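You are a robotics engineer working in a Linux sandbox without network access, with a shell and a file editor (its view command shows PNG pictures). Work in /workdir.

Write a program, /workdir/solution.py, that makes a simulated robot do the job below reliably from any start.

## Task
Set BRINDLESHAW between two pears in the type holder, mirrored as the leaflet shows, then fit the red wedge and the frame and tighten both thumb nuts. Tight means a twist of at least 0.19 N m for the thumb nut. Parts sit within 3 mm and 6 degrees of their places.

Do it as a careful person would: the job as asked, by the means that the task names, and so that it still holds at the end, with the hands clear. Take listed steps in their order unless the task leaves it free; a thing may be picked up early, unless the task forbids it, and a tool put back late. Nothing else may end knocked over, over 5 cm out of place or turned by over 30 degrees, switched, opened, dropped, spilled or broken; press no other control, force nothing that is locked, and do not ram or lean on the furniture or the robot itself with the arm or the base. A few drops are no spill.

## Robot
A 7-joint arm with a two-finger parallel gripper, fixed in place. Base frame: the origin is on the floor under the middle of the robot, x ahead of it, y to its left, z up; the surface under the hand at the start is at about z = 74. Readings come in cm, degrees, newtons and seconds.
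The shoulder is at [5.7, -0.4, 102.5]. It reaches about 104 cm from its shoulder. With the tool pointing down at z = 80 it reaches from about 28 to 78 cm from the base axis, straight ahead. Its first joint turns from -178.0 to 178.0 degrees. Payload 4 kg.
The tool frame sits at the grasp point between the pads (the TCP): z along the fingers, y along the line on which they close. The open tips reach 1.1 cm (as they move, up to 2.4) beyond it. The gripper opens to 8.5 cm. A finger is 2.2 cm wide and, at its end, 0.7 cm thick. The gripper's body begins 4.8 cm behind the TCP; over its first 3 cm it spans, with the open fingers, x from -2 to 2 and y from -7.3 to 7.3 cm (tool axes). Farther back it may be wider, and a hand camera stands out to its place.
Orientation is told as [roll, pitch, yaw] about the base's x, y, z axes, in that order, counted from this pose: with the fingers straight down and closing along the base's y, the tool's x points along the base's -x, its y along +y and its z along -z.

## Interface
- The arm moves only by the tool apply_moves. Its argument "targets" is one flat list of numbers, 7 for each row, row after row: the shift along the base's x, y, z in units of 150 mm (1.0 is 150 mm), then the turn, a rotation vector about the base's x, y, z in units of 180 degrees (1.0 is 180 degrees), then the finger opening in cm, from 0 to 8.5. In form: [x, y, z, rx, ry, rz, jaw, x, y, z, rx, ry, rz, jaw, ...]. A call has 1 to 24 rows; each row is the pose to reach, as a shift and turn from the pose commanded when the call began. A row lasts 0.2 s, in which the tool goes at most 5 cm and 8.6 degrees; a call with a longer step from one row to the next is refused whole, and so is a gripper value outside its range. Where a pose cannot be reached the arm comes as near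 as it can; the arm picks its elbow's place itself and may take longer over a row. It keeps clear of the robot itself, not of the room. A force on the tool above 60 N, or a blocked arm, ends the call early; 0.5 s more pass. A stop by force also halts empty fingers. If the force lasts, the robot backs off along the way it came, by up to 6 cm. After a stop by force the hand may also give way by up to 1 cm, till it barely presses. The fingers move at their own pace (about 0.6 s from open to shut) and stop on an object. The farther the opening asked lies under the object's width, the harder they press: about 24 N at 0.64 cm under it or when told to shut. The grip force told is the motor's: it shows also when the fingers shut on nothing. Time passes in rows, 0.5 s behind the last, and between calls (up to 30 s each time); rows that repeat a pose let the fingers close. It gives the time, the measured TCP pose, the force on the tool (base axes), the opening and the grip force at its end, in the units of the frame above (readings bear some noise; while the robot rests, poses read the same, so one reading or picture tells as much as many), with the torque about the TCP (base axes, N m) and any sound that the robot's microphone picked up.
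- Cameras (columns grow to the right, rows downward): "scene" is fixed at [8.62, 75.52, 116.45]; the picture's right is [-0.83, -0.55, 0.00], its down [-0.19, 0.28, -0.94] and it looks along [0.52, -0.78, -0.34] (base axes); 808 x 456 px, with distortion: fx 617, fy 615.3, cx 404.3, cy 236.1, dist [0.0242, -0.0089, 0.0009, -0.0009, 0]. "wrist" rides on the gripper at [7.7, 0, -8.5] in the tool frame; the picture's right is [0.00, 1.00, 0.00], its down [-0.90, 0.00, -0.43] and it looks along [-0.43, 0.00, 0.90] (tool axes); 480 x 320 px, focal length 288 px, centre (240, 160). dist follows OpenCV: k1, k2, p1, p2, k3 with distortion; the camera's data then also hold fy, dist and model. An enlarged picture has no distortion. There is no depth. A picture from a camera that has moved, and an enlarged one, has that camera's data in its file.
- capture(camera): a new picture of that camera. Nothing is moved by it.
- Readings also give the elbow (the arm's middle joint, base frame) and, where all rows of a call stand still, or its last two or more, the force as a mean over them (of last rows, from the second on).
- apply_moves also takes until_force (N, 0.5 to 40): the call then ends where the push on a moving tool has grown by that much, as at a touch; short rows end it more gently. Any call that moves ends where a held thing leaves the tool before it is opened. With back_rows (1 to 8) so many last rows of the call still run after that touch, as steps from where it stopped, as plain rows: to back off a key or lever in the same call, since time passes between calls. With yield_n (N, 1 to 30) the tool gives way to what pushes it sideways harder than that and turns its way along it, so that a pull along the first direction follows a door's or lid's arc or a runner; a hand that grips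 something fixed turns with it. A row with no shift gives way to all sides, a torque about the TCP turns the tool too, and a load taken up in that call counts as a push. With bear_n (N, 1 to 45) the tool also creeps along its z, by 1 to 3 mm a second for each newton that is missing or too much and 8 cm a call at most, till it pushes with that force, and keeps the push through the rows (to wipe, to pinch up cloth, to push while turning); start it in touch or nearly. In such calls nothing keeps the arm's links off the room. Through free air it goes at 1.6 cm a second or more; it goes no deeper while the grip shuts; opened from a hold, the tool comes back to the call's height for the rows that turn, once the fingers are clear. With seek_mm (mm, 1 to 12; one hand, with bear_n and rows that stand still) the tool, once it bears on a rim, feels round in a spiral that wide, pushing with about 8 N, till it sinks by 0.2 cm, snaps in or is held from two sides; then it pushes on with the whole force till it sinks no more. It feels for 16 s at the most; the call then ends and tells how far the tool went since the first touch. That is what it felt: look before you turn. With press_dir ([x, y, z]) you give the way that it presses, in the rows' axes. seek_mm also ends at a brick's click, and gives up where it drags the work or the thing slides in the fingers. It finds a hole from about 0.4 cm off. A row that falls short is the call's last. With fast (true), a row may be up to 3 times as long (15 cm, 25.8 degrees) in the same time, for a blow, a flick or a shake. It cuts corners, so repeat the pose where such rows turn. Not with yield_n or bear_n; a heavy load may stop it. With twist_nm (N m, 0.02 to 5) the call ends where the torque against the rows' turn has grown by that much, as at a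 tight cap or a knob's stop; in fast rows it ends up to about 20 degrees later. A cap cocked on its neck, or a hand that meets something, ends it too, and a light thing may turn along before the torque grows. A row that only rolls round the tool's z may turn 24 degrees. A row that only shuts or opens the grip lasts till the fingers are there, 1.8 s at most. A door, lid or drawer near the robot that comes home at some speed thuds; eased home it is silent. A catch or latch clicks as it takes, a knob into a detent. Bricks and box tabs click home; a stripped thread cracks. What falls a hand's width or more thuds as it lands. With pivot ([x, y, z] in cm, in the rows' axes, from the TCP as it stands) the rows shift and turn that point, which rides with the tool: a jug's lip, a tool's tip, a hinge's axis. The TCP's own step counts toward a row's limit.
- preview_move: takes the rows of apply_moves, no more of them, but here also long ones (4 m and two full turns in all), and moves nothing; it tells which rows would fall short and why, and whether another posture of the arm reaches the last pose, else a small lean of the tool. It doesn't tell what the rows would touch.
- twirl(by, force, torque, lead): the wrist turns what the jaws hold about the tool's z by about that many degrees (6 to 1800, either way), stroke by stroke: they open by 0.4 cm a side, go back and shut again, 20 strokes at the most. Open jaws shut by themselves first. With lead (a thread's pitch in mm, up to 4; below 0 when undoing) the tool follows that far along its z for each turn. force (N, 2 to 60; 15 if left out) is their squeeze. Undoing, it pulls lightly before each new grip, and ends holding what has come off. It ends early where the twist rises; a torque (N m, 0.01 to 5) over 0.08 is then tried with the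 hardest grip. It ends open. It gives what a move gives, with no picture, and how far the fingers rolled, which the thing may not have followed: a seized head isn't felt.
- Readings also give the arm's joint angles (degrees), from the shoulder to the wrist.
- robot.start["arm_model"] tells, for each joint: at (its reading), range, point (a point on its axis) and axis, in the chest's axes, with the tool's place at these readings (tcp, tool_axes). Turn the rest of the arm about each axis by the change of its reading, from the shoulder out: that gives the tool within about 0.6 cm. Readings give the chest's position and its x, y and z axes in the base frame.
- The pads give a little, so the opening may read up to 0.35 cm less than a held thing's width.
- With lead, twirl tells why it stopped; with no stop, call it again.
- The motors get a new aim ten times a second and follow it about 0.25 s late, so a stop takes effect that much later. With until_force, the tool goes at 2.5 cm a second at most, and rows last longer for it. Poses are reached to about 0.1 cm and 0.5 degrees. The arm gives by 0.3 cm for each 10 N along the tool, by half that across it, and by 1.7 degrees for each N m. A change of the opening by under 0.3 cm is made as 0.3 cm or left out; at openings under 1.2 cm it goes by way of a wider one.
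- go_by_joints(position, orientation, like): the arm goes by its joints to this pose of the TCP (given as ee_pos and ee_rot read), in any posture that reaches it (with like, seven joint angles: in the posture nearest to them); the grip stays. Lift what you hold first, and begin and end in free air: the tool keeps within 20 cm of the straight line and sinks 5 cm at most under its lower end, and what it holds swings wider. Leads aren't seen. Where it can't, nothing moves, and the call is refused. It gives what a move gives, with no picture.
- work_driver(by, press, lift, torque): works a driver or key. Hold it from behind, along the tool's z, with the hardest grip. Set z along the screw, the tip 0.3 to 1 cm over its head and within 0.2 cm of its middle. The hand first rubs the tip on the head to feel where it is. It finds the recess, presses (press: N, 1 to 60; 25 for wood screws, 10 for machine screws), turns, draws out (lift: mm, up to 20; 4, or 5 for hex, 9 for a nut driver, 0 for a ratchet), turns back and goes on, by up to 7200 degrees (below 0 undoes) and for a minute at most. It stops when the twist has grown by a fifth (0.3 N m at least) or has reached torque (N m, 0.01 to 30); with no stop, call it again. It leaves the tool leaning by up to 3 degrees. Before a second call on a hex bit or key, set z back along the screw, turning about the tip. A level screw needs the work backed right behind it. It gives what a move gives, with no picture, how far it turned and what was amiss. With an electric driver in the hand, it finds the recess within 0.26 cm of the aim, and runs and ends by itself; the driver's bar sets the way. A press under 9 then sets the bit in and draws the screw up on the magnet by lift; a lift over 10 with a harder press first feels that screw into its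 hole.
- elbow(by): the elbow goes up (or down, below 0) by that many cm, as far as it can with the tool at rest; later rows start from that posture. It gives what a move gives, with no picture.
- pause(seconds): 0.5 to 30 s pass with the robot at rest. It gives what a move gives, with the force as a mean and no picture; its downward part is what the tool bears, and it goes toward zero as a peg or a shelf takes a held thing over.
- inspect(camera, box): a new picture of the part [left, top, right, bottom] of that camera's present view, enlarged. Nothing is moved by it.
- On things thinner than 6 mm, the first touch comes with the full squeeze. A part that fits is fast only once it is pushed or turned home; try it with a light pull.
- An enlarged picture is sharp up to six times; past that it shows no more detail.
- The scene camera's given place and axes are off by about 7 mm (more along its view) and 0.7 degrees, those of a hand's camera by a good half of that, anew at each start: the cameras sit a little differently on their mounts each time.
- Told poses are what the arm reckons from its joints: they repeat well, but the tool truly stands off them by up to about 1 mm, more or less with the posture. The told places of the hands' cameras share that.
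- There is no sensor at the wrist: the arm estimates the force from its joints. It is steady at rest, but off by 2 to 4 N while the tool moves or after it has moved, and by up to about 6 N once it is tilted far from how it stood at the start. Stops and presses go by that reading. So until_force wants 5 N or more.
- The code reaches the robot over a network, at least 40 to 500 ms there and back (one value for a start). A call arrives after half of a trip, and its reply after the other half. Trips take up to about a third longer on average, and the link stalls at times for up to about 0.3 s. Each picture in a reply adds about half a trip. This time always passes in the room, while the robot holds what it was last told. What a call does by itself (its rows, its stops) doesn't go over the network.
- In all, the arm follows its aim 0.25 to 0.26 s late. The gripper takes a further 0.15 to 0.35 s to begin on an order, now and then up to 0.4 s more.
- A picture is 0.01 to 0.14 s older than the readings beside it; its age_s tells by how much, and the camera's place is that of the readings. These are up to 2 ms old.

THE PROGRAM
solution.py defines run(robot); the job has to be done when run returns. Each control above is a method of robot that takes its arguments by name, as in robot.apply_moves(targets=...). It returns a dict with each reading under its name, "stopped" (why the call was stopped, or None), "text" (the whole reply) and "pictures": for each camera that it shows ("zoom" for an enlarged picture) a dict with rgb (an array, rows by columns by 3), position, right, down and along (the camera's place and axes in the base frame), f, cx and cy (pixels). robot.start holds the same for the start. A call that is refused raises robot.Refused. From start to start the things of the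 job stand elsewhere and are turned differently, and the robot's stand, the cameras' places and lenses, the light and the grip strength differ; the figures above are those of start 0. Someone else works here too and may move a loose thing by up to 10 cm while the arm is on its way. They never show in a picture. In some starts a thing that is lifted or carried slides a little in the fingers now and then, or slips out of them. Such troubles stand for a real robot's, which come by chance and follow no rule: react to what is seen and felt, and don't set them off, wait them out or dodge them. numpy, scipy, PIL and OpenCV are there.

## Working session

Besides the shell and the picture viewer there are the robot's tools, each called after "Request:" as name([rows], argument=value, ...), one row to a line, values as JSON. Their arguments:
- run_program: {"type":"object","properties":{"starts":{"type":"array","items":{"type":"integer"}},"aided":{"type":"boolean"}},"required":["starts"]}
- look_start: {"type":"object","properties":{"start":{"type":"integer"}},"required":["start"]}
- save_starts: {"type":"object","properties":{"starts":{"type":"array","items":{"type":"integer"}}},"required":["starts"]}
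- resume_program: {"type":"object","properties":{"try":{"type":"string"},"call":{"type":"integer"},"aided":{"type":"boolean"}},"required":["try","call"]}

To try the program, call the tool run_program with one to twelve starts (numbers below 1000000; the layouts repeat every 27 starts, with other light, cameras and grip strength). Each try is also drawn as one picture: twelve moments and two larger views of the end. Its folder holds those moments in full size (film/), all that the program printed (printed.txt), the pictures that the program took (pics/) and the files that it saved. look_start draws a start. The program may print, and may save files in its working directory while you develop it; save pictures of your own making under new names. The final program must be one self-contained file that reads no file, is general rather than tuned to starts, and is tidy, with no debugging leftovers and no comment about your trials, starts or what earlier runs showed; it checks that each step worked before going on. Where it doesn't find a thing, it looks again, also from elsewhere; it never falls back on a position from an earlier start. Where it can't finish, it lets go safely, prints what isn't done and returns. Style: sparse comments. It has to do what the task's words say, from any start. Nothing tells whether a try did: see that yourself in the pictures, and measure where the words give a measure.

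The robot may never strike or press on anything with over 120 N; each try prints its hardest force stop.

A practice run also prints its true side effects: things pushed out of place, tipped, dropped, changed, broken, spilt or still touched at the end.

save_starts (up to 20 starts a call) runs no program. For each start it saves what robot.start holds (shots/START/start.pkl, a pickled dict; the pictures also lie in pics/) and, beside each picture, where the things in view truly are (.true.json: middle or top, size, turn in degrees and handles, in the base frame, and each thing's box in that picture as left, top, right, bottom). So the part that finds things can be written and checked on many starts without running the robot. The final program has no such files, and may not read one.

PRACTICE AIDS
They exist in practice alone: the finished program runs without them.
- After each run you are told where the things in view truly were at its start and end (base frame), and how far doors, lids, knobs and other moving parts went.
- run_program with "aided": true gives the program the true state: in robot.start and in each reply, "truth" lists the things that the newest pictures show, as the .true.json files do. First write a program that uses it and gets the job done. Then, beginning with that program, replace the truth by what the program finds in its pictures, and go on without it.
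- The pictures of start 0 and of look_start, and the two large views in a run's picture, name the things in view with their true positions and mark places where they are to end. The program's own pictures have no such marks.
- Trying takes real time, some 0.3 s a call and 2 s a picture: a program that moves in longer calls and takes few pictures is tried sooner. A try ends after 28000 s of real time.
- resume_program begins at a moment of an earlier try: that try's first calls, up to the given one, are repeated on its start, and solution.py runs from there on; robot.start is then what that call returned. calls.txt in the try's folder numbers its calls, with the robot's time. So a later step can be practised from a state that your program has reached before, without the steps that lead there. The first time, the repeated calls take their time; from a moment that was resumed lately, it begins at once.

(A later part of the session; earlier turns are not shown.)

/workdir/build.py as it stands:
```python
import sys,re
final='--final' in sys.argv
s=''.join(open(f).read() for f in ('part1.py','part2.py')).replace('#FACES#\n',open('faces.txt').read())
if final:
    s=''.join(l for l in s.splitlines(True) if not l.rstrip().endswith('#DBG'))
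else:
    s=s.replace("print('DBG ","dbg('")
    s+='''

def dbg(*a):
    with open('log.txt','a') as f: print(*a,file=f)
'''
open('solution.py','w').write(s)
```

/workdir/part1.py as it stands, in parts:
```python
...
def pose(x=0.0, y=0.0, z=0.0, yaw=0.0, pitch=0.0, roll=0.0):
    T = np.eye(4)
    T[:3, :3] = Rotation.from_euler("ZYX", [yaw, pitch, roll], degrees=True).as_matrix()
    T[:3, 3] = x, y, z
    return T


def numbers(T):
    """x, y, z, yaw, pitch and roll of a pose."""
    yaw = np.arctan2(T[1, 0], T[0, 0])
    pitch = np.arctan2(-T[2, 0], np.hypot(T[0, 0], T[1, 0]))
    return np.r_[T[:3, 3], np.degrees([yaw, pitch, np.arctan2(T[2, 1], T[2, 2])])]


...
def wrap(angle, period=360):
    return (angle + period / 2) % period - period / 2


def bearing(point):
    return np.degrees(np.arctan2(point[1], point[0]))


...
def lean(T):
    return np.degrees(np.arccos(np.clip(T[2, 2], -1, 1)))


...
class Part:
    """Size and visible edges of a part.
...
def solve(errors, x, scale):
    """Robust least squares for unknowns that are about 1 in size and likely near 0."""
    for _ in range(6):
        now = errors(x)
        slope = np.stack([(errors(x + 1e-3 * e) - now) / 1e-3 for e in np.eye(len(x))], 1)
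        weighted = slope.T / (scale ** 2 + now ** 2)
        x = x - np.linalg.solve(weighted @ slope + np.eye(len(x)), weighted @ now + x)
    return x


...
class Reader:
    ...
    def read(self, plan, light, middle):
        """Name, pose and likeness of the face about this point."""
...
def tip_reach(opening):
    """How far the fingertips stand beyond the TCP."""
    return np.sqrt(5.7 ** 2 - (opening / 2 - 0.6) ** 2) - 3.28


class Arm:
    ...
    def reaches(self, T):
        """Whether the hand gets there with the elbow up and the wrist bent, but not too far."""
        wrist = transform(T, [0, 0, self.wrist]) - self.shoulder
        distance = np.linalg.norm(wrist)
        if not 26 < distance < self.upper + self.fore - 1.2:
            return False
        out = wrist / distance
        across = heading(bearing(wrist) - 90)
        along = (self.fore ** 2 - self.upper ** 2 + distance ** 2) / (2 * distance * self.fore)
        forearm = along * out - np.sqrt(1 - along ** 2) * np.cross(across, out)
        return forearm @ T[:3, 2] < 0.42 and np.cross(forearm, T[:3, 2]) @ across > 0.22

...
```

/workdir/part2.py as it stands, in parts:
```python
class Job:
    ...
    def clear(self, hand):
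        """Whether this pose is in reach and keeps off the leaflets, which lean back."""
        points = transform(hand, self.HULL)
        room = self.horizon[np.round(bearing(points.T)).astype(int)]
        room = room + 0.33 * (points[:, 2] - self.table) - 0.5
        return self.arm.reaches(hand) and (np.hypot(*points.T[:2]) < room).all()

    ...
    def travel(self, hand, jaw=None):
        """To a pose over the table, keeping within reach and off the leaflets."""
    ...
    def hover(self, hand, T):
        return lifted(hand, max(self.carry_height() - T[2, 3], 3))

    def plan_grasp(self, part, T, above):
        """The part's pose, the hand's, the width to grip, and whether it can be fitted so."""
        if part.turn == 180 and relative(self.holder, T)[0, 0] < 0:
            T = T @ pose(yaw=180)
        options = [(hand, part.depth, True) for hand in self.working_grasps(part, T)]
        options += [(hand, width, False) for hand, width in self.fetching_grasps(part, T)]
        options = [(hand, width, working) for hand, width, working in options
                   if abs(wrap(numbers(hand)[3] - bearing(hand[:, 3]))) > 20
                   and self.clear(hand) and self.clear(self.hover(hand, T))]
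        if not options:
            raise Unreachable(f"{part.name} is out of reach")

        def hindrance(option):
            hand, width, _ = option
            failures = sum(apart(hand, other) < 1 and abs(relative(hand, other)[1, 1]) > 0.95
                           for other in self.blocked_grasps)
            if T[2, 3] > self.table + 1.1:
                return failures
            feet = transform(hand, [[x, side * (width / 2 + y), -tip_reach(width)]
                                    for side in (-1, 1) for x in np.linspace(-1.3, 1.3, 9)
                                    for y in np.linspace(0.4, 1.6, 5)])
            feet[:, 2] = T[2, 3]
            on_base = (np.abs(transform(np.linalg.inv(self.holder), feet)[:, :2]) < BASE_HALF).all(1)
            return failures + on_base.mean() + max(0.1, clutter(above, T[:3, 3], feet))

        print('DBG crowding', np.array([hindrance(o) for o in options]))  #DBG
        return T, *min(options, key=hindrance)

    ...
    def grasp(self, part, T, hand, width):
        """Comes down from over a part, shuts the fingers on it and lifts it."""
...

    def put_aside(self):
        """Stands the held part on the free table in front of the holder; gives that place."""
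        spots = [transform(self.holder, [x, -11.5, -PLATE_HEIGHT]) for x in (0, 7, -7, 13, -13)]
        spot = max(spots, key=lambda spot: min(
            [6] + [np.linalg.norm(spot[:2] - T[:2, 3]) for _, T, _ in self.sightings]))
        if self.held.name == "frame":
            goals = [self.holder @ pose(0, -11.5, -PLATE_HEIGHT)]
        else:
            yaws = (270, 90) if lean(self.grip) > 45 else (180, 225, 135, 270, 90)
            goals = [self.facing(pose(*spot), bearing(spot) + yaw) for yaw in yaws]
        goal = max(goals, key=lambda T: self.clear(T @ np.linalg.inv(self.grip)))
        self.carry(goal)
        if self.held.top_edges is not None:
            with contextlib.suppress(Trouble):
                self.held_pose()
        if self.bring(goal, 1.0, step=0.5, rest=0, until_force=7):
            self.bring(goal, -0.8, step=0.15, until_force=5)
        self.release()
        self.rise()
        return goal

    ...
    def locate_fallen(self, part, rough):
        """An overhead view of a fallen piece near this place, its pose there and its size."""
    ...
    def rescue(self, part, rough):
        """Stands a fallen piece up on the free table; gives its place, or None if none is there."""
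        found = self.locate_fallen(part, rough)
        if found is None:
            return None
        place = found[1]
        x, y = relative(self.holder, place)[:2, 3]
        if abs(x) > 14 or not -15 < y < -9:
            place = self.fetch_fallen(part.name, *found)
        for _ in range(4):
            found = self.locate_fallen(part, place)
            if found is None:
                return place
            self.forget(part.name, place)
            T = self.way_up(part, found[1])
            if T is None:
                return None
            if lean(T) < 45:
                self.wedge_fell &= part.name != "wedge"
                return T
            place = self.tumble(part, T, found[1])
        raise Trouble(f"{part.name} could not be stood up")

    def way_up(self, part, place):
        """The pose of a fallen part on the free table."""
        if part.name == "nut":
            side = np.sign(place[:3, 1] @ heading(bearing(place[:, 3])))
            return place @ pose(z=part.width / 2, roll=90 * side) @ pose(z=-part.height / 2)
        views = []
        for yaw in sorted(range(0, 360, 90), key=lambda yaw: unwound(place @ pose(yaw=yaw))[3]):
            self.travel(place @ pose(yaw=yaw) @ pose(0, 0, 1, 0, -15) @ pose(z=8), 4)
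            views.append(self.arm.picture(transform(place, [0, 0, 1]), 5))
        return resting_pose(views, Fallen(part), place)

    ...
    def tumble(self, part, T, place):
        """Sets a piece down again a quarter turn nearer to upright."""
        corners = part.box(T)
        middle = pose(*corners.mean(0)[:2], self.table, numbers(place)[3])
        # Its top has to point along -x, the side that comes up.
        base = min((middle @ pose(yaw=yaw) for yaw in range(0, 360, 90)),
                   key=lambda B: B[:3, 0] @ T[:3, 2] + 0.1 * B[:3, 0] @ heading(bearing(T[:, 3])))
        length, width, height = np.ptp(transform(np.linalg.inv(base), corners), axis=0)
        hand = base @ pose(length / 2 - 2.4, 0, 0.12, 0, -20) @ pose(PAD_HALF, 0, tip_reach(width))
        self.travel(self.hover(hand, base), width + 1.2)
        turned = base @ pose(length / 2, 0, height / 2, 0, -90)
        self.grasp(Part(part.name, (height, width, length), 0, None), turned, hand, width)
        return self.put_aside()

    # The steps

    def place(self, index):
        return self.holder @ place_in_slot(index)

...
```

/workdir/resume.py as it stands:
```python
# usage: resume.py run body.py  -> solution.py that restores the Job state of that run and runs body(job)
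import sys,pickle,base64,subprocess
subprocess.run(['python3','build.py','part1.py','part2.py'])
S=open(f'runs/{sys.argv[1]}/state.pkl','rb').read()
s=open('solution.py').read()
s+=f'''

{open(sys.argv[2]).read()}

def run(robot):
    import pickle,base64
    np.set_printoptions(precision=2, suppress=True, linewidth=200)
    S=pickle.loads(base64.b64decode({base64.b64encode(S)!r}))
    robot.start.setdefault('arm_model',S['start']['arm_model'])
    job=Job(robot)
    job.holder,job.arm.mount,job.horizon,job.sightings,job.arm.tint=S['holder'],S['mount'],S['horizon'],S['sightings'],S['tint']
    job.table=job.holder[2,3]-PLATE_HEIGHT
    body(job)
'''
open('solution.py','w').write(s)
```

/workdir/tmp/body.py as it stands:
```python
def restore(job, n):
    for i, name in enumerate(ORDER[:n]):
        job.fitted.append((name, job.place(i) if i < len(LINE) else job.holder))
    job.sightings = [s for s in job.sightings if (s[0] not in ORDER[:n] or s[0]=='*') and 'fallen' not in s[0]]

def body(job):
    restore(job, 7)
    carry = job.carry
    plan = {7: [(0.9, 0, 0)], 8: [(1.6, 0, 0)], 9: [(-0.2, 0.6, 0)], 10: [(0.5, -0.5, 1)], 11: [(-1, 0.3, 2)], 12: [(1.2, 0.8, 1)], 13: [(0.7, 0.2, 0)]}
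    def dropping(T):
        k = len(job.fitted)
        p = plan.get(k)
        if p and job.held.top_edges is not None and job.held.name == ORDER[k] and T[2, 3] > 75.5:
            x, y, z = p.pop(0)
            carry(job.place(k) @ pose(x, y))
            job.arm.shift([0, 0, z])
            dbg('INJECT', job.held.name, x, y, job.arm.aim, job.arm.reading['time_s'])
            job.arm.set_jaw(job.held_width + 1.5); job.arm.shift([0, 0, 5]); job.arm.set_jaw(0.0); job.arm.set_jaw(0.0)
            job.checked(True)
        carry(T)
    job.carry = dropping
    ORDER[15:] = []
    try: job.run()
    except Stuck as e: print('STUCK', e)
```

```bash
cd /workdir && cp part1.py tmp/part1_v5.py && cp part2.py tmp/part2_v5.py && python3 - <<'E'
def sub(f, a, b):
    s=open(f).read(); assert s.count(a)==1,(f,a,s.count(a)); open(f,'w').write(s.replace(a,b))
sub('part1.py','''        if not 26 < distance < self.upper + self.fore - 1.2:
            return False
''','''        at_stop = abs(wrap(numbers(T)[3] - bearing(T[:, 3]))) < 20
        if at_stop or not 26 < distance < self.upper + self.fore - 1.2:
            return False
''')
sub('part2.py','''                   if abs(wrap(numbers(hand)[3] - bearing(hand[:, 3]))) > 20
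                   and self.clear(hand) and self.clear(self.hover(hand, T))]''','''                   if self.clear(hand) and self.clear(self.hover(hand, T))]''')
sub('part2.py','''    def put_aside(self):
''','''    def put_aside(self, yaws=(180, 225, 135, 270, 90)):
''')
sub('part2.py','''            yaws = (270, 90) if lean(self.grip) > 45 else (180, 225, 135, 270, 90)
''','''            yaws = (270, 90) if lean(self.grip) > 45 else yaws
''')
sub('part2.py','''        for _ in range(4):
            found = self.locate_fallen(part, place)''','''        for _ in range(6):
            found = self.locate_fallen(part, place)''')
sub('part2.py','''            self.travel(place @ pose(yaw=yaw) @ pose(0, 0, 1, 0, -15) @ pose(z=8), 4)
''','''            stances = [place @ pose(0, 0, 1, yaw + turn, pitch) @ pose(z=8)
                       for pitch in (-15, -8, 0) for turn in (0, 25, -25)]
            self.travel(max(stances, key=self.clear), 4)
''')
sub('part2.py','''        self.travel(self.hover(hand, base), width + 1.2)
        turned = base @ pose(length / 2, 0, height / 2, 0, -90)
        self.grasp(Part(part.name, (height, width, length), 0, None), turned, hand, width)
        return self.put_aside()
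''','''        turned = base @ pose(length / 2, 0, height / 2, 0, -90)
        if not self.clear(hand):
            # It lies the wrong way for the wrist, and is only turned round for now.
            hand, turned = base @ pose(z=0.12 + tip_reach(width), yaw=180), base
        self.travel(self.hover(hand, base), width + 1.2)
        self.grasp(Part(part.name, (height, width, length), 0, None), turned, hand, width)
        return self.put_aside((300, 60))
''')
E
python3 resume.py 036_start20 tmp/body.py
```

```text
(no output)
```

Request:
resume_program(try="036_start20", call=217)

```text
start 20: the program ran to its end; ended at 1511 s after 680 calls; force stops 0; side effects: none; picture: runs/040_start20/film.png
truly, at the start (base frame, cm): pear ornament middle [53.8, 26.8, 75.6], turned 94.0 degrees; letter b type middle [58.5, 20.3, 75.6], turned 2.0 degrees; letter r type middle [53.5, -38.3, 75.6], turned -82.0 degrees; letter i type middle [48.2, 27.7, 75.6], turned -103.0 degrees; letter n type middle [61.2, -48.4, 75.6], turned 115.0 degrees; letter d type middle [47.3, 22.1, 75.6], turned -102.0 degrees; letter l type middle [54.5, -43.9, 75.6], turned -178.0 degrees; letter e type middle [60.1, -42.8, 75.6], turned -74.0 degrees; letter s type middle [52.9, 21.2, 75.6], turned -90.0 degrees; letter h type middle [60.3, 31.5, 75.6], turned -110.0 degrees; letter a type middle [49.1, 33.3, 75.6], turned 174.0 degrees; letter w type middle [54.7, 32.4, 75.6], turned -112.0 degrees; pear ornament middle [55.6, -49.5, 75.6], turned -75.0 degrees; locking wedge middle [48.9, -44.9, 75.4], turned 10.0 degrees; locking frame middle [64.2, -6.3, 75.7], turned -96.0 degrees; thumb nut middle [73.2, -2.7, 74.5], turned -85.0 degrees
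truly, at the end (base frame, cm): pear ornament middle [51.5, -19.8, 77.2], turned -90.0 degrees; letter b type middle [51.5, -18.3, 77.2], turned -90.0 degrees; letter r type middle [51.5, -16.8, 77.2], turned -90.0 degrees; letter i type middle [51.5, -15.5, 77.2], turned -90.0 degrees; letter n type middle [51.5, -14.3, 77.2], turned -90.0 degrees; letter d type middle [51.5, -12.8, 77.2], turned -90.0 degrees; letter l type middle [51.5, -11.3, 77.2], turned -90.0 degrees; letter e type middle [51.5, -9.9, 77.2], turned -90.0 degrees; letter s type middle [51.5, -8.5, 77.2], turned -90.0 degrees; letter h type middle [51.5, -7.0, 77.2], turned -90.0 degrees; letter a type middle [51.5, -5.4, 77.2], turned -90.0 degrees; letter w type middle [51.5, -3.4, 77.2], turned -90.0 degrees; pear ornament middle [51.5, -1.5, 77.2], turned -88.0 degrees; locking wedge middle [51.5, -0.2, 77.0], turned -90.0 degrees; locking frame middle [51.5, -10.0, 76.9], turned -90.0 degrees; thumb nut middle [73.2, -2.7, 74.5], turned -85.0 degrees
Trying again: E left the fingers
Trying again: S left the fingers
Trying again: H left the fingers
Trying again: H left the fingers
Trying again: H left the fingers
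Trying again: A left the fingers
Trying again: the fingers did not close on the fallen A
Trying again: the fingers did not close on the fallen A
Trying again: W left the fingers
Trying again: * left the fingers
Trying again: wedge left the fingers
Trying again: wedge left the fingers
```

```bash
cd /workdir && grep -nE "INJECT|TROUBLE|fallen|resting|unfolded|candidates|set " runs/040_start20/log.txt | cut -c1-220
```

```text
1:candidates E None []
6:candidates E 61 [('E', [60.1, -42.8])]
12:INJECT E 0.9 0 [ 51.41 -10.26  82.62 270.04   0.     0.  ] 394.9
13:TROUBLE E left the fingers 401.8 [ 51.41 -10.26  87.62 270.04   0.     0.  ] [-17.6, 31.9, -7.2, 97.3, 5.0, 50.9, 98.5]
14:set L [ 0.1  -0.01  0.    5.31 -0.    0.  ] 0.19
26:set L [-0.1   0.03  0.    0.   -0.    0.  ] 1.0
37:set E [-0.06 -0.02  0.   -0.24 -0.    0.  ] 1.0
44:INJECT S 1.6 0 [ 51.4   -9.51  82.62 270.04   0.     0.  ] 491.1
45:TROUBLE S left the fingers 498.1 [ 51.4   -9.51  87.62 270.04   0.     0.  ] [-9.3, 31.4, 4.0, 97.8, -2.5, 50.9, 104.3]
46:set E [ 0.01 -0.23  0.    0.41 -0.    0.  ] 0.23
60:set E [-0.09 -0.03  0.   -0.21 -0.    0.  ] 1.0
72:set S [-0.03  0.05  0.    0.19 -0.    0.  ] 1.0
78:TROUBLE H left the fingers 588.3 [ 60.34  31.73  82.62 250.     0.2    0.  ] [30.3, 54.7, 0.6, 60.2, -0.7, 64.9, 40.2]
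79:set S [-0.07  0.03  0.    0.2  -0.    0.  ] 1.0
85:INJECT H -0.2 0.6 [ 52.01  -6.19  82.62 270.04   0.     0.  ] 611.4
86:TROUBLE H left the fingers 618.6 [ 52.01  -6.19  87.62 270.04   0.     0.  ] [-10.0, 31.7, -3.2, 97.3, 2.1, 51.1, 95.7]
87:set S [-0.05  0.    0.    0.15 -0.    0.  ] 1.0
92:candidates H None [('fallen sort', [41.1, -2.9])]
96:fallen [ 41.04  -2.88  73.96 153.43  -0.     0.  ] 2.449176483154297 1.729162406921387
98:fallen [ 41.04  -2.88  73.96 153.43  -0.     0.  ] 2.4491762161254886 1.729162406921387
99:resting [(212, [1, 0, 0]), (205, [1, 0, 0]), (142, [-1, 0, 0]), (141, [-1, 0, 0]), (30, [0, 0, -1]), (30, [0, 0, -1]), (-59, [-1, 0, 0]), (-59, [-1, 0, 0])]
104:fallen [ 39.93 -10.01  73.96 105.95  -0.     0.  ] 2.5218854904174806 1.743051509857178
105:resting [(28, [-1, 0, 0]), (13, [-1, 0, 0]), (-22, [0, 0, -1]), (-23, [0, 0, -1]), (-71, [1, 0, 0]), (-72, [1, 0, 0]), (-144, [-1, 0, 0]), (-145, [-1, 0, 0])]
107:TROUBLE H left the fingers 720.7 [ 40.17 -11.05  81.17 111.6   -0.1    0.3 ] [-43.8, 34.5, -35.9, 120.1, 34.5, 36.1, -84.5]
108:set S [ 0.02  0.08  0.    0.03 -0.    0.  ] 1.0
111:unfolded [-1.4, 11.2, -1.4, 91.3, 0.1, 77.3, 0.0] 742.2
112:fallen [ 40.74 -13.39  73.96 105.95  -0.     0.  ] 2.185352420806885 1.723821029663086
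113:fallen [ 40.72 -13.37  73.96 104.04  -0.     0.  ] 2.2091641807556153 1.7677492713928225
114:fallen [ 40.74 -13.38  73.96 107.1   -0.     0.  ] 2.1955057907104494 1.7580530548095705
115:resting [(161, [0, 0, -1]), (161, [0, 0, -1]), (80, [1, 0, 0]), (79, [1, 0, 0]), (76, [-1, 0, 0]), (76, [-1, 0, 0]), (-47, [0, 0, 1]), (-51, [0, 0, 1])]
120:fallen [ 39.89 -10.06  73.96  75.96  -0.     0.  ] 2.4808041763305666 2.175209197998047
121:resting [(66, [1, 0, 0]), (60, [1, 0, 0]), (-57, [0, -1, 0]), (-60, [0, -1, 0]), (-85, [1, 0, 0]), (-88, [0, 0, -1]), (-88, [0, 0, -1]), (-95, [1, 0, 0])]
125:unfolded [-1.9, 11.5, -1.9, 90.9, 0.2, 77.7, -0.3] 844.6
136:set H [-0.01  0.03  0.    0.07 -0.    0.  ] 1.0
142:INJECT A 0.5 -0.5 [ 50.92  -5.38  83.62 270.04   0.     0.  ] 893.7
143:TROUBLE A left the fingers 900.9 [ 50.92  -5.38  88.62 270.04   0.     0.  ] [-6.6, 29.3, 0.7, 99.2, -0.7, 51.4, 97.7]
144:set H [-0.02  0.02  0.    0.13 -0.    0.  ] 1.0
148:fallen [51.68 -3.89 73.96 48.37 -0.    0.  ] 2.46503158569336 2.063922004699707
150:fallen [51.63 -3.99 73.96 45.   -0.    0.  ] 2.3963811492919924 2.049898853302002
152:fetch fallen 0.79 0.1 [51.7  -4.01 80.74 44.9   0.   -0.2 ]
153:TROUBLE the fingers did not close on the fallen A 923.7 [51.7  -4.01 80.74 44.9   0.   -0.2 ] [29.0, 48.8, 56.1, 103.7, -49.0, 56.0, -86.7]
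154:set H [ 0.02  0.02  0.   -0.01 -0.    0.  ] 1.0
158:fallen [51.5  -3.72 73.96 56.31 -0.    0.  ] 2.4191555023193363 2.089108695983887
160:fetch fallen 1.21 0.2 [ 51.44  -3.71  80.83 146.4    0.2    0.7 ]
161:TROUBLE the fingers did not close on the fallen A 950.0 [ 51.44  -3.71  80.83 146.4    0.2    0.7 ] [13.9, 39.3, 27.7, 103.7, -24.7, 43.1, -6.8]
162:set H [-0.    0.01  0.   -0.07 -0.    0.  ] 1.0
166:fallen [51.49 -3.72 73.96 55.3  -0.    0.  ] 2.4075552368164064 2.0932249450683598
168:fetch fallen 2.0 45.0 [51.47 -3.75 79.22 55.2  -0.1  -0.2 ]
172:fallen [ 39.84  -9.99  73.96 165.96  -0.     0.  ] 2.4128939437866213 2.2091641807556153
173:resting [(23, [1, 0, 0]), (15, [-1, 0, 0]), (13, [1, 0, 0]), (-6, [-1, 0, 0]), (-31, [1, 0, 0]), (-36, [-1, 0, 0]), (-37, [-1, 0, 0]), (-45, [1, 0, 0])]
178:fallen [ 39.79  -9.95  73.96 105.95  -0.     0.  ] 2.4257334899902347 2.2141982078552247
179:unfolded [-2.4, 11.5, -2.7, 91.0, 0.4, 77.5, -0.2] 1054.8
180:resting [(166, [-1, 0, 0]), (113, [-1, 0, 0]), (108, [1, 0, 0]), (106, [1, 0, 0]), (45, [0, -1, 0]), (43, [0, -1, 0]), (42, [0, 1, 0]), (39, [0, 1, 0])]
194:set A [-0.03 -0.01  0.   -0.09 -0.    0.  ] 1.0
200:INJECT W -1 0.3 [ 51.72  -2.21  84.62 270.04   0.     0.  ] 1157.3
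201:TROUBLE W left the fingers 1164.5 [ 51.72  -2.21  89.62 270.04   0.     0.  ] [-30.5, 36.8, -43.7, 95.9, 28.7, 59.4, 67.7]
202:set A [-0.02 -0.04  0.   -0.05 -0.    0.  ] 1.0
207:candidates W None [('W', [42.2, -2.1])]
219:set W [ 0.01  0.03  0.    0.16 -0.    0.  ] 0.99
224:INJECT * 1.2 0.8 [ 52.23  -2.15  83.62 270.04   0.     0.  ] 1230.7
225:TROUBLE * left the fingers 1237.7 [ 52.23  -2.15  88.62 270.04   0.     0.  ] [-13.5, 31.7, -15.8, 96.7, 10.2, 52.9, 83.7]
226:set W [ 0.04  0.04  0.    0.09 -0.    0.  ] 0.99
237:set * [-0.07  0.03  0.    0.22 -0.    0.  ] 1.0
243:INJECT wedge 0.7 0.2 [ 51.64  -0.05  82.62 270.04   0.     0.  ] 1290.7
244:TROUBLE wedge left the fingers 1297.6 [ 51.64  -0.05  87.62 270.04   0.     0.  ] [-12.3, 32.1, -18.2, 98.9, 12.6, 50.8, 78.7]
245:set * [-0.   -0.    0.    0.18 -0.    0.  ] 1.0
246:fallen [ 51.59  -0.17  73.96 180.    -0.     0.  ] 2.8000000000000003 1.1900000000000002
248:fetch fallen 1.08 45.1 [ 51.54  -0.19  81.   180.     0.     0.1 ]
249:TROUBLE wedge left the fingers 1312.4 [ 45.04  -5.55  82.37 172.4    0.1   -0.1 ] [-1.4, 30.1, 9.6, 114.6, -8.4, 35.9, 8.9]
250:set * [ 0.19 -0.07  0.    0.   -0.    0.  ] 1.0
251:fallen [50.64  0.63 73.96 12.53 -0.    0.  ] 2.3098072052001957 2.119993114471436
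252:fallen [50.27  0.19 73.96 11.31 -0.    0.  ] 2.1292192268371584 2.1154911422729494
254:fetch fallen 2.0 39.7 [ 50.14   0.7   79.45 101.1   25.3    0.1 ]
258:fallen [ 39.95  -9.94  73.96 165.96  -0.     0.  ] 2.0563665580749513 2.0224117088317874
259:unfolded [-1.5, 11.5, -1.4, 90.9, 0.1, 77.7, 0.0] 1369.2
260:resting [(201, [0, -1, 0]), (201, [0, -1, 0]), (71, [1, 0, 0]), (71, [1, 0, 0]), (50, [-1, 0, 0]), (50, [-1, 0, 0]), (35, [0, 1, 0]), (35, [0, 1, 0])]
264:fallen [ 39.85 -10.07  73.96 165.96  -0.     0.  ] 2.1072992324829105 1.2244695472717286
265:resting [(138, [0, 0, 1]), (138, [0, 0, 1]), (24, [0, 0, -1]), (22, [0, 0, -1]), (2, [1, 0, 0]), (2, [1, 0, 0]), (-1, [-1, 0, 0]), (-2, [-1, 0, 0])]
268:unfolded [-1.0, 11.3, -1.1, 91.1, 0.3, 77.4, -0.3] 1450.2
278:set wedge [ 0.06 -0.    0.    0.   -0.    0.  ] 1.0
```

View /workdir/runs/040_start20/film.png

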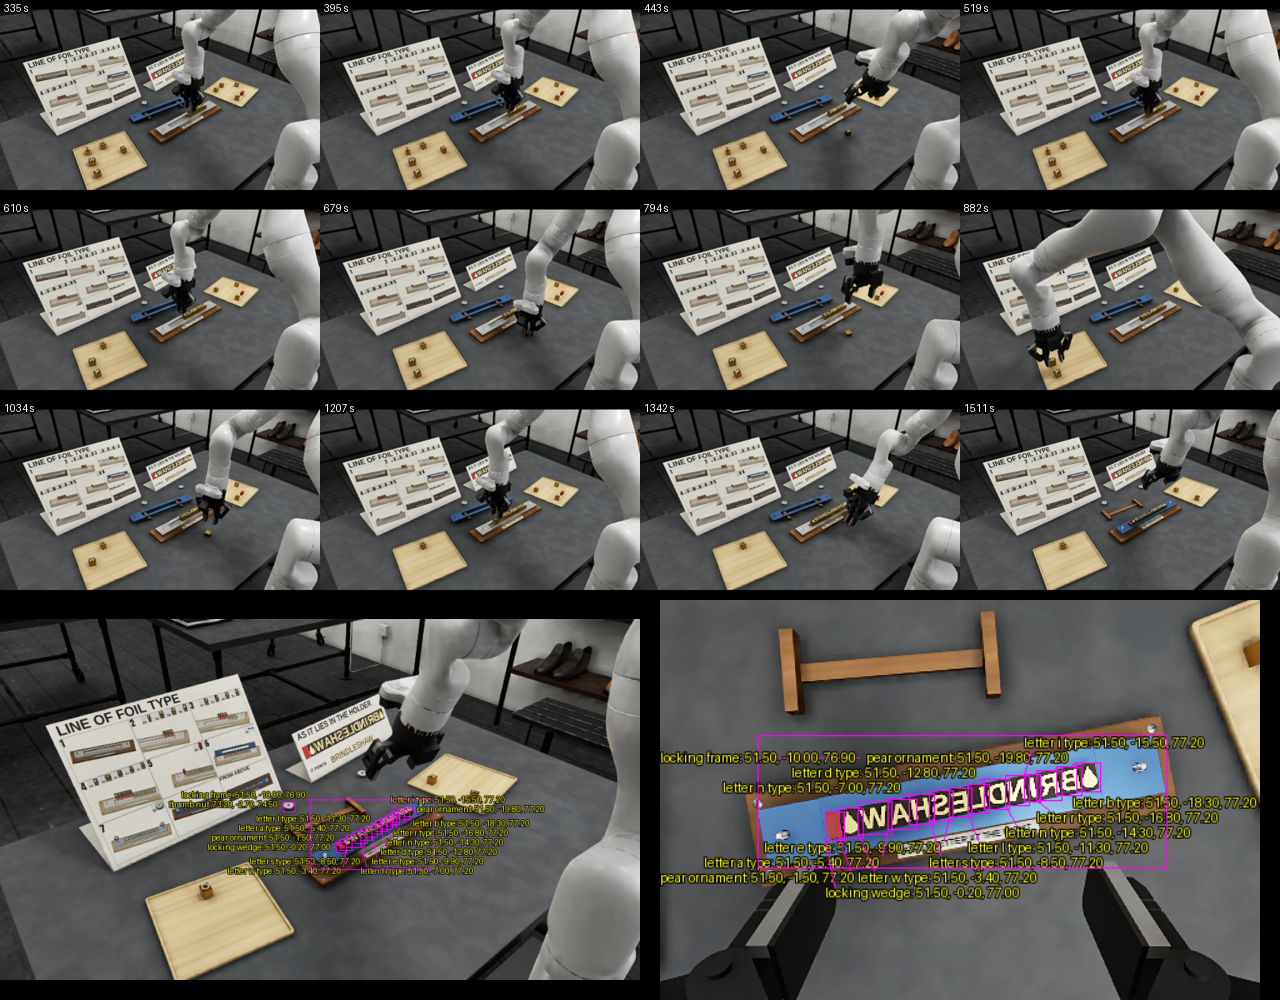

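```bash
cd /workdir && python3 build.py && python3 -c "import solution"
```

```text
(no output)
```

Request:
run_program(starts=[20,23,26,19,21,22,25])

```text
start 20: the program ran to its end; ended at 1246 s after 549 calls; force stops 0; side effects: none; picture: runs/041_start20/film.png
truly, at the start (base frame, cm): pear ornament middle [53.8, 26.8, 75.6], turned 94.0 degrees; letter b type middle [58.5, 20.3, 75.6], turned 2.0 degrees; letter r type middle [53.5, -38.3, 75.6], turned -82.0 degrees; letter i type middle [48.2, 27.7, 75.6], turned -103.0 degrees; letter n type middle [61.2, -48.4, 75.6], turned 115.0 degrees; letter d type middle [47.3, 22.1, 75.6], turned -102.0 degrees; letter l type middle [54.5, -43.9, 75.6], turned -178.0 degrees; letter e type middle [60.1, -42.8, 75.6], turned -74.0 degrees; letter s type middle [52.9, 21.2, 75.6], turned -90.0 degrees; letter h type middle [60.3, 31.5, 75.6], turned -110.0 degrees; letter a type middle [49.1, 33.3, 75.6], turned 174.0 degrees; letter w type middle [54.7, 32.4, 75.6], turned -112.0 degrees; pear ornament middle [55.6, -49.5, 75.6], turned -75.0 degrees; locking wedge middle [48.9, -44.9, 75.4], turned 10.0 degrees; locking frame middle [64.2, -6.3, 75.7], turned -96.0 degrees; thumb nut middle [73.2, -2.7, 74.5], turned -85.0 degrees
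truly, at the end (base frame, cm): pear ornament middle [51.5, -19.8, 77.2], turned -90.0 degrees; letter b type middle [51.5, -18.3, 77.2], turned -90.0 degrees; letter r type middle [51.5, -16.7, 77.2], turned -90.0 degrees; letter i type middle [51.5, -15.4, 77.2], turned -90.0 degrees; letter n type middle [51.5, -14.2, 77.2], turned -90.0 degrees; letter d type middle [51.5, -12.7, 77.2], turned -90.0 degrees; letter l type middle [51.5, -11.2, 77.2], turned -91.0 degrees; letter e type middle [51.5, -9.8, 77.2], turned -91.0 degrees; letter s type middle [51.5, -8.3, 77.2], turned -90.0 degrees; letter h type middle [51.5, -6.8, 77.2], turned -90.0 degrees; letter a type middle [51.5, -5.2, 77.2], turned -90.0 degrees; letter w type middle [51.5, -3.2, 77.2], turned -90.0 degrees; pear ornament middle [51.5, -1.4, 77.2], turned -90.0 degrees; locking wedge middle [51.5, -0.2, 77.0], turned 91.0 degrees; locking frame middle [51.5, -10.0, 76.9], turned -90.0 degrees; thumb nut middle [51.5, -24.0, 77.7], turned -98.0 degrees
Trying again: I left the fingers
Trying again: N left the fingers
Done: the line is set and wedged, the frame is on and both nuts are tightened.

start 23: the program ran to its end; ended at 1106 s after 471 calls; force stops 0; side effects: none; picture: runs/041_start23/film.png
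truly, at the start (base frame, cm): pear ornament middle [53.1, 29.6, 75.6], turned 99.0 degrees; letter b type middle [58.4, 23.5, 75.6], turned 7.0 degrees; letter r type middle [58.5, -36.4, 75.6], turned -74.0 degrees; letter i type middle [47.4, 30.0, 75.6], turned -98.0 degrees; letter n type middle [67.5, -45.4, 75.6], turned 123.0 degrees; letter d type middle [47.0, 24.3, 75.6], turned -96.0 degrees; letter l type middle [60.3, -41.8, 75.6], turned -170.0 degrees; letter e type middle [65.7, -40.0, 75.6], turned -66.0 degrees; letter s type middle [52.7, 23.9, 75.6], turned -84.0 degrees; letter h type middle [59.2, 34.9, 75.6], turned -105.0 degrees; letter a type middle [47.8, 35.7, 75.6], turned 180.0 degrees; letter w type middle [53.5, 35.3, 75.6], turned -107.0 degrees; pear ornament middle [62.1, -47.2, 75.6], turned -67.0 degrees; locking wedge middle [54.9, -43.6, 75.4], turned 18.0 degrees; locking frame middle [64.0, -1.0, 75.7], turned -91.0 degrees; thumb nut middle [70.4, 14.6, 74.5], turned 172.0 degrees
truly, at the end (base frame, cm): pear ornament middle [51.5, -14.8, 77.2], turned -90.0 degrees; letter b type middle [51.5, -13.3, 77.2], turned -90.0 degrees; letter r type middle [51.5, -11.7, 77.2], turned -90.0 degrees; letter i type middle [51.5, -10.5, 77.2], turned -90.0 degrees; letter n type middle [51.5, -9.3, 77.2], turned -90.0 degrees; letter d type middle [51.5, -7.8, 77.2], turned -90.0 degrees; letter l type middle [51.5, -6.3, 77.2], turned -90.0 degrees; letter e type middle [51.5, -4.9, 77.2], turned -90.0 degrees; letter s type middle [51.5, -3.5, 77.2], turned -90.0 degrees; letter h type middle [51.5, -1.9, 77.2], turned -90.0 degrees; letter a type middle [51.5, -0.4, 77.2], turned -90.0 degrees; letter w type middle [51.5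, 1.6, 77.2], turned -90.0 degrees; pear ornament middle [51.5, 3.4, 77.2], turned -90.0 degrees; locking wedge middle [51.5, 4.6, 77.0], turned 90.0 degrees; locking frame middle [51.6, -5.0, 76.9], turned -90.0 degrees; thumb nut middle [51.5, -19.0, 77.7], turned -163.0 degrees
Done: the line is set and wedged, the frame is on and both nuts are tightened.

start 26: the program ran to its end; ended at 1281 s after 497 calls; force stops 0; side effects: none; picture: runs/041_start26/film.png
truly, at the start (base frame, cm): pear ornament middle [53.6, 26.5, 75.6], turned 123.0 degrees; letter b type middle [60.9, 23.1, 75.6], turned 31.0 degrees; letter r type middle [45.1, -41.1, 75.6], turned -78.0 degrees; letter i type middle [48.2, 24.5, 75.6], turned -74.0 degrees; letter n type middle [53.4, -50.8, 75.6], turned 118.0 degrees; letter d type middle [50.2, 19.2, 75.6], turned -72.0 degrees; letter l type middle [46.5, -46.6, 75.6], turned -175.0 degrees; letter e type middle [52.0, -45.3, 75.6], turned -70.0 degrees; letter s type middle [55.5, 21.1, 75.6], turned -61.0 degrees; letter h type middle [57.0, 33.8, 75.6], turned -81.0 degrees; letter a type middle [46.3, 29.9, 75.6], turned -156.0 degrees; letter w type middle [51.6, 31.8, 75.6], turned -83.0 degrees; pear ornament middle [47.9, -52.2, 75.6], turned -72.0 degrees; locking wedge middle [41.0, -48.0, 75.4], turned 14.0 degrees; locking frame middle [61.5, -6.7, 75.7], turned -89.0 degrees; thumb nut middle [69.9, 1.9, 74.5], turned -152.0 degrees
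truly, at the end (base frame, cm): pear ornament middle [51.5, -19.8, 77.2], turned -90.0 degrees; letter b type middle [51.5, -18.3, 77.2], turned -90.0 degrees; letter r type middle [51.5, -16.7, 77.2], turned -90.0 degrees; letter i type middle [51.5, -15.5, 77.2], turned -90.0 degrees; letter n type middle [51.5, -14.3, 77.2], turned -90.0 degrees; letter d type middle [51.5, -12.7, 77.2], turned -90.0 degrees; letter l type middle [51.5, -11.3, 77.2], turned -90.0 degrees; letter e type middle [51.5, -9.9, 77.2], turned -90.0 degrees; letter s type middle [51.5, -8.4, 77.2], turned -90.0 degrees; letter h type middle [51.5, -6.9, 77.2], turned -90.0 degrees; letter a type middle [51.5, -5.3, 77.2], turned -90.0 degrees; letter w type middle [51.5, -3.4, 77.2], turned -90.0 degrees; pear ornament middle [51.5, -1.6, 77.2], turned -90.0 degrees; locking wedge middle [51.5, -0.3, 77.0], turned 90.0 degrees; locking frame middle [51.5, -10.0, 76.9], turned -90.0 degrees; thumb nut middle [51.5, -24.0, 77.7], turned -35.0 degrees
Trying again: R left the fingers
Trying again: A left the fingers
Done: the line is set and wedged, the frame is on and both nuts are tightened.

start 19: the program ran to its end; ended at 1045 s after 432 calls; force stops 0; side effects: none; picture: runs/041_start19/film.png
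truly, at the start (base frame, cm): pear ornament middle [52.9, 25.9, 75.6], turned 95.0 degrees; letter b type middle [57.7, 19.5, 75.6], turned 3.0 degrees; letter r type middle [49.7, -35.8, 75.6], turned -78.0 degrees; letter i type middle [47.2, 26.7, 75.6], turned -102.0 degrees; letter n type middle [58.1, -45.4, 75.6], turned 119.0 degrees; letter d type middle [46.4, 21.0, 75.6], turned -100.0 degrees; letter l type middle [51.1, -41.3, 75.6], turned -174.0 degrees; letter e type middle [56.6, -39.9, 75.6], turned -70.0 degrees; letter s type middle [52.1, 20.2, 75.6], turned -88.0 degrees; letter h type middle [59.3, 30.8, 75.6], turned -109.0 degrees; letter a type middle [48.0, 32.3, 75.6], turned 176.0 degrees; letter w type middle [53.6, 31.5, 75.6], turned -111.0 degrees; pear ornament middle [52.6, -46.9, 75.6], turned -71.0 degrees; locking wedge middle [45.6, -42.8, 75.4], turned 14.0 degrees; locking frame middle [63.3, -10.2, 75.7], turned -96.0 degrees; thumb nut middle [72.3, -0.9, 74.5], turned -65.0 degrees
truly, at the end (base frame, cm): pear ornament middle [51.5, -1.5, 77.2], turned -90.0 degrees; letter b type middle [51.5, -18.3, 77.2], turned -90.0 degrees; letter r type middle [51.5, -16.7, 77.2], turned -90.0 degrees; letter i type middle [51.5, -15.4, 77.2], turned -90.0 degrees; letter n type middle [51.5, -14.2, 77.2], turned -90.0 degrees; letter d type middle [51.5, -12.7, 77.2], turned -90.0 degrees; letter l type middle [51.5, -11.2, 77.2], turned -90.0 degrees; letter e type middle [51.5, -9.9, 77.2], turned -90.0 degrees; letter s type middle [51.5, -8.4, 77.2], turned -90.0 degrees; letter h type middle [51.5, -6.9, 77.2], turned -90.0 degrees; letter a type middle [51.5, -5.3, 77.2], turned -90.0 degrees; letter w type middle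 [51.5, -3.3, 77.2], turned -90.0 degrees; pear ornament middle [51.5, -19.8, 77.2], turned -90.0 degrees; locking wedge middle [51.5, -0.3, 77.0], turned 90.0 degrees; locking frame middle [51.5, -10.0, 76.9], turned -90.0 degrees; thumb nut middle [51.5, -24.0, 77.7], turned 59.0 degrees
Done: the line is set and wedged, the frame is on and both nuts are tightened.

start 21: the program ran to its end; ended at 1563 s after 704 calls; force stops 0; side effects: none; picture: runs/041_start21/film.png
truly, at the start (base frame, cm): pear ornament middle [60.7, 26.1, 75.6], turned 83.0 degrees; letter b type middle [64.1, 18.8, 75.6], turned -9.0 degrees; letter r type middle [59.5, -38.1, 75.6], turned -113.0 degrees; letter i type middle [55.3, 28.1, 75.6], turned -114.0 degrees; letter n type middle [60.8, -50.8, 75.6], turned 83.0 degrees; letter d type middle [53.4, 22.7, 75.6], turned -112.0 degrees; letter l type middle [57.5, -43.4, 75.6], turned 151.0 degrees; letter e type middle [62.8, -45.5, 75.6], turned -105.0 degrees; letter s type middle [58.7, 20.8, 75.6], turned -101.0 degrees; letter h type middle [68.0, 29.5, 75.6], turned -121.0 degrees; letter a type middle [57.3, 33.4, 75.6], turned 164.0 degrees; letter w type middle [62.6, 31.5, 75.6], turned -123.0 degrees; pear ornament middle [55.5, -48.8, 75.6], turned -107.0 degrees; locking wedge middle [52.2, -41.4, 75.4], turned -21.0 degrees; locking frame middle [71.5, -12.2, 75.7], turned -86.0 degrees; thumb nut middle [81.0, 6.0, 74.5], turned 119.0 degrees
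truly, at the end (base frame, cm): pear ornament middle [61.5, -19.8, 77.2], turned -90.0 degrees; letter b type middle [61.5, -18.3, 77.2], turned -90.0 degrees; letter r type middle [61.5, -16.7, 77.2], turned -90.0 degrees; letter i type middle [61.5, -15.5, 77.2], turned 90.0 degrees; letter n type middle [61.5, -14.3, 77.2], turned -90.0 degrees; letter d type middle [61.5, -12.8, 77.2], turned -90.0 degrees; letter l type middle [61.5, -11.3, 77.2], turned -90.0 degrees; letter e type middle [61.5, -9.9, 77.2], turned -90.0 degrees; letter s type middle [61.5, -8.3, 77.2], turned -90.0 degrees; letter h type middle [61.5, -6.8, 77.2], turned -90.0 degrees; letter a type middle [61.5, -5.2, 77.2], turned -90.0 degrees; letter w type middle [61.5, -3.2, 77.2], turned -90.0 degrees; pear ornament middle [61.5, -1.4, 77.2], turned -90.0 degrees; locking wedge middle [61.5, -0.1, 77.0], turned -90.0 degrees; locking frame middle [61.6, -10.0, 76.9], turned -90.0 degrees; thumb nut middle [61.5, -24.0, 77.7], turned -88.0 degrees
Trying again: R left the fingers
Trying again: R left the fingers
Trying again: I left the fingers
Trying again: I left the fingers
Done: the line is set and wedged, the frame is on and both nuts are tightened.

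start 22: the program ran to its end; ended at 1494 s after 679 calls; force stops 0; side effects: none; picture: runs/041_start22/film.png
truly, at the start (base frame, cm): pear ornament middle [45.5, 26.4, 75.6], turned 131.0 degrees; letter b type middle [53.2, 24.0, 75.6], turned 39.0 degrees; letter r type middle [57.9, -41.6, 75.6], turned -87.0 degrees; letter i type middle [40.5, 23.7, 75.6], turned -66.0 degrees; letter n type middle [64.6, -52.5, 75.6], turned 109.0 degrees; letter d type middle [43.1, 18.7, 75.6], turned -65.0 degrees; letter l type middle [58.4, -47.3, 75.6], turned 177.0 degrees; letter e type middle [64.1, -46.8, 75.6], turned -79.0 degrees; letter s type middle [48.1, 21.3, 75.6], turned -53.0 degrees; letter h type middle [47.9, 34.1, 75.6], turned -73.0 degrees; letter a type middle [37.8, 28.8, 75.6], turned -149.0 degrees; letter w type middle [42.8, 31.4, 75.6], turned -75.0 degrees; pear ornament middle [58.9, -53.0, 75.6], turned -81.0 degrees; locking wedge middle [52.7, -47.8, 75.4], turned 5.0 degrees; locking frame middle [62.3, -10.2, 75.7], turned -86.0 degrees; thumb nut middle [71.4, -6.3, 74.5], turned -89.0 degrees
truly, at the end (base frame, cm): pear ornament middle [51.5, -19.8, 77.2], turned -90.0 degrees; letter b type middle [51.5, -18.3, 77.2], turned -90.0 degrees; letter r type middle [51.5, -16.7, 77.2], turned -90.0 degrees; letter i type middle [51.5, -15.5, 77.2], turned -90.0 degrees; letter n type middle [51.5, -14.3, 77.2], turned -90.0 degrees; letter d type middle [51.5, -12.8, 77.2], turned -90.0 degrees; letter l type middle [51.5, -11.3, 77.2], turned -90.0 degrees; letter e type middle [51.5, -9.9, 77.2], turned -90.0 degrees; letter s type middle [51.5, -8.4, 77.2], turned -90.0 degrees; letter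 h type middle [51.5, -6.9, 77.2], turned -90.0 degrees; letter a type middle [51.5, -5.3, 77.2], turned -90.0 degrees; letter w type middle [51.5, -3.4, 77.2], turned -90.0 degrees; pear ornament middle [51.5, -1.6, 77.2], turned -90.0 degrees; locking wedge middle [51.5, -0.3, 77.0], turned 90.0 degrees; locking frame middle [51.5, -10.1, 76.9], turned -90.0 degrees; thumb nut middle [51.5, -24.0, 77.7], turned 125.0 degrees
Trying again: W left the fingers
Trying again: wedge left the fingers
Trying again: the fingers did not close on the fallen wedge
Trying again: the fingers did not close on the fallen wedge
Trying again: the fingers did not close on the fallen wedge
Trying again: the fingers did not close on the fallen wedge
Trying again: the fingers did not close on the fallen wedge
Trying again: the fingers did not close on the fallen wedge
Done: the line is set and wedged, the frame is on and both nuts are tightened.

start 25: the program ran to its end; ended at 1158 s after 521 calls; force stops 0; side effects: none; picture: runs/041_start25/film.png
truly, at the start (base frame, cm): pear ornament middle [61.5, 16.5, 75.6], turned 125.0 degrees; letter b type middle [68.9, 13.3, 75.6], turned 33.0 degrees; letter r type middle [54.8, -49.2, 75.6], turned -108.0 degrees; letter i type middle [56.2, 14.4, 75.6], turned -72.0 degrees; letter n type middle [57.2, -61.7, 75.6], turned 88.0 degrees; letter d type middle [58.3, 9.1, 75.6], turned -70.0 degrees; letter l type middle [53.2, -54.6, 75.6], turned 156.0 degrees; letter e type middle [58.7, -56.2, 75.6], turned -100.0 degrees; letter s type middle [63.6, 11.2, 75.6], turned -59.0 degrees; letter h type middle [64.6, 23.9, 75.6], turned -79.0 degrees; letter a type middle [54.1, 19.6, 75.6], turned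 -154.0 degrees; letter w type middle [59.3, 21.8, 75.6], turned -81.0 degrees; pear ornament middle [51.7, -60.1, 75.6], turned -102.0 degrees; locking wedge middle [47.8, -53.1, 75.4], turned -16.0 degrees; locking frame middle [64.0, -17.7, 75.7], turned -84.0 degrees; thumb nut middle [71.5, -8.3, 74.5], turned 4.0 degrees
truly, at the end (base frame, cm): pear ornament middle [51.5, -29.8, 77.2], turned -90.0 degrees; letter b type middle [51.5, -28.3, 77.2], turned -90.0 degrees; letter r type middle [51.5, -26.7, 77.2], turned -90.0 degrees; letter i type middle [51.5, -25.5, 77.2], turned -90.0 degrees; letter n type middle [51.5, -24.3, 77.2], turned -90.0 degrees; letter d type middle [51.5, -22.8, 77.2], turned -90.0 degrees; letter l type middle [51.5, -21.3, 77.2], turned -90.0 degrees; letter e type middle [51.5, -19.9, 77.2], turned -90.0 degrees; letter s type middle [51.5, -18.5, 77.2], turned -90.0 degrees; letter h type middle [51.5, -17.0, 77.2], turned -90.0 degrees; letter a type middle [51.5, -15.4, 77.2], turned -90.0 degrees; letter w type middle [51.5, -13.4, 77.2], turned -90.0 degrees; pear ornament middle [51.5, -11.6, 77.2], turned -90.0 degrees; locking wedge middle [51.5, -10.4, 77.0], turned -90.0 degrees; locking frame middle [51.5, -20.1, 76.9], turned -90.0 degrees; thumb nut middle [51.5, -34.0, 77.7], turned 90.0 degrees
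Trying again: I left the fingers
Done: the line is set and wedged, the frame is on and both nuts are tightened.
```

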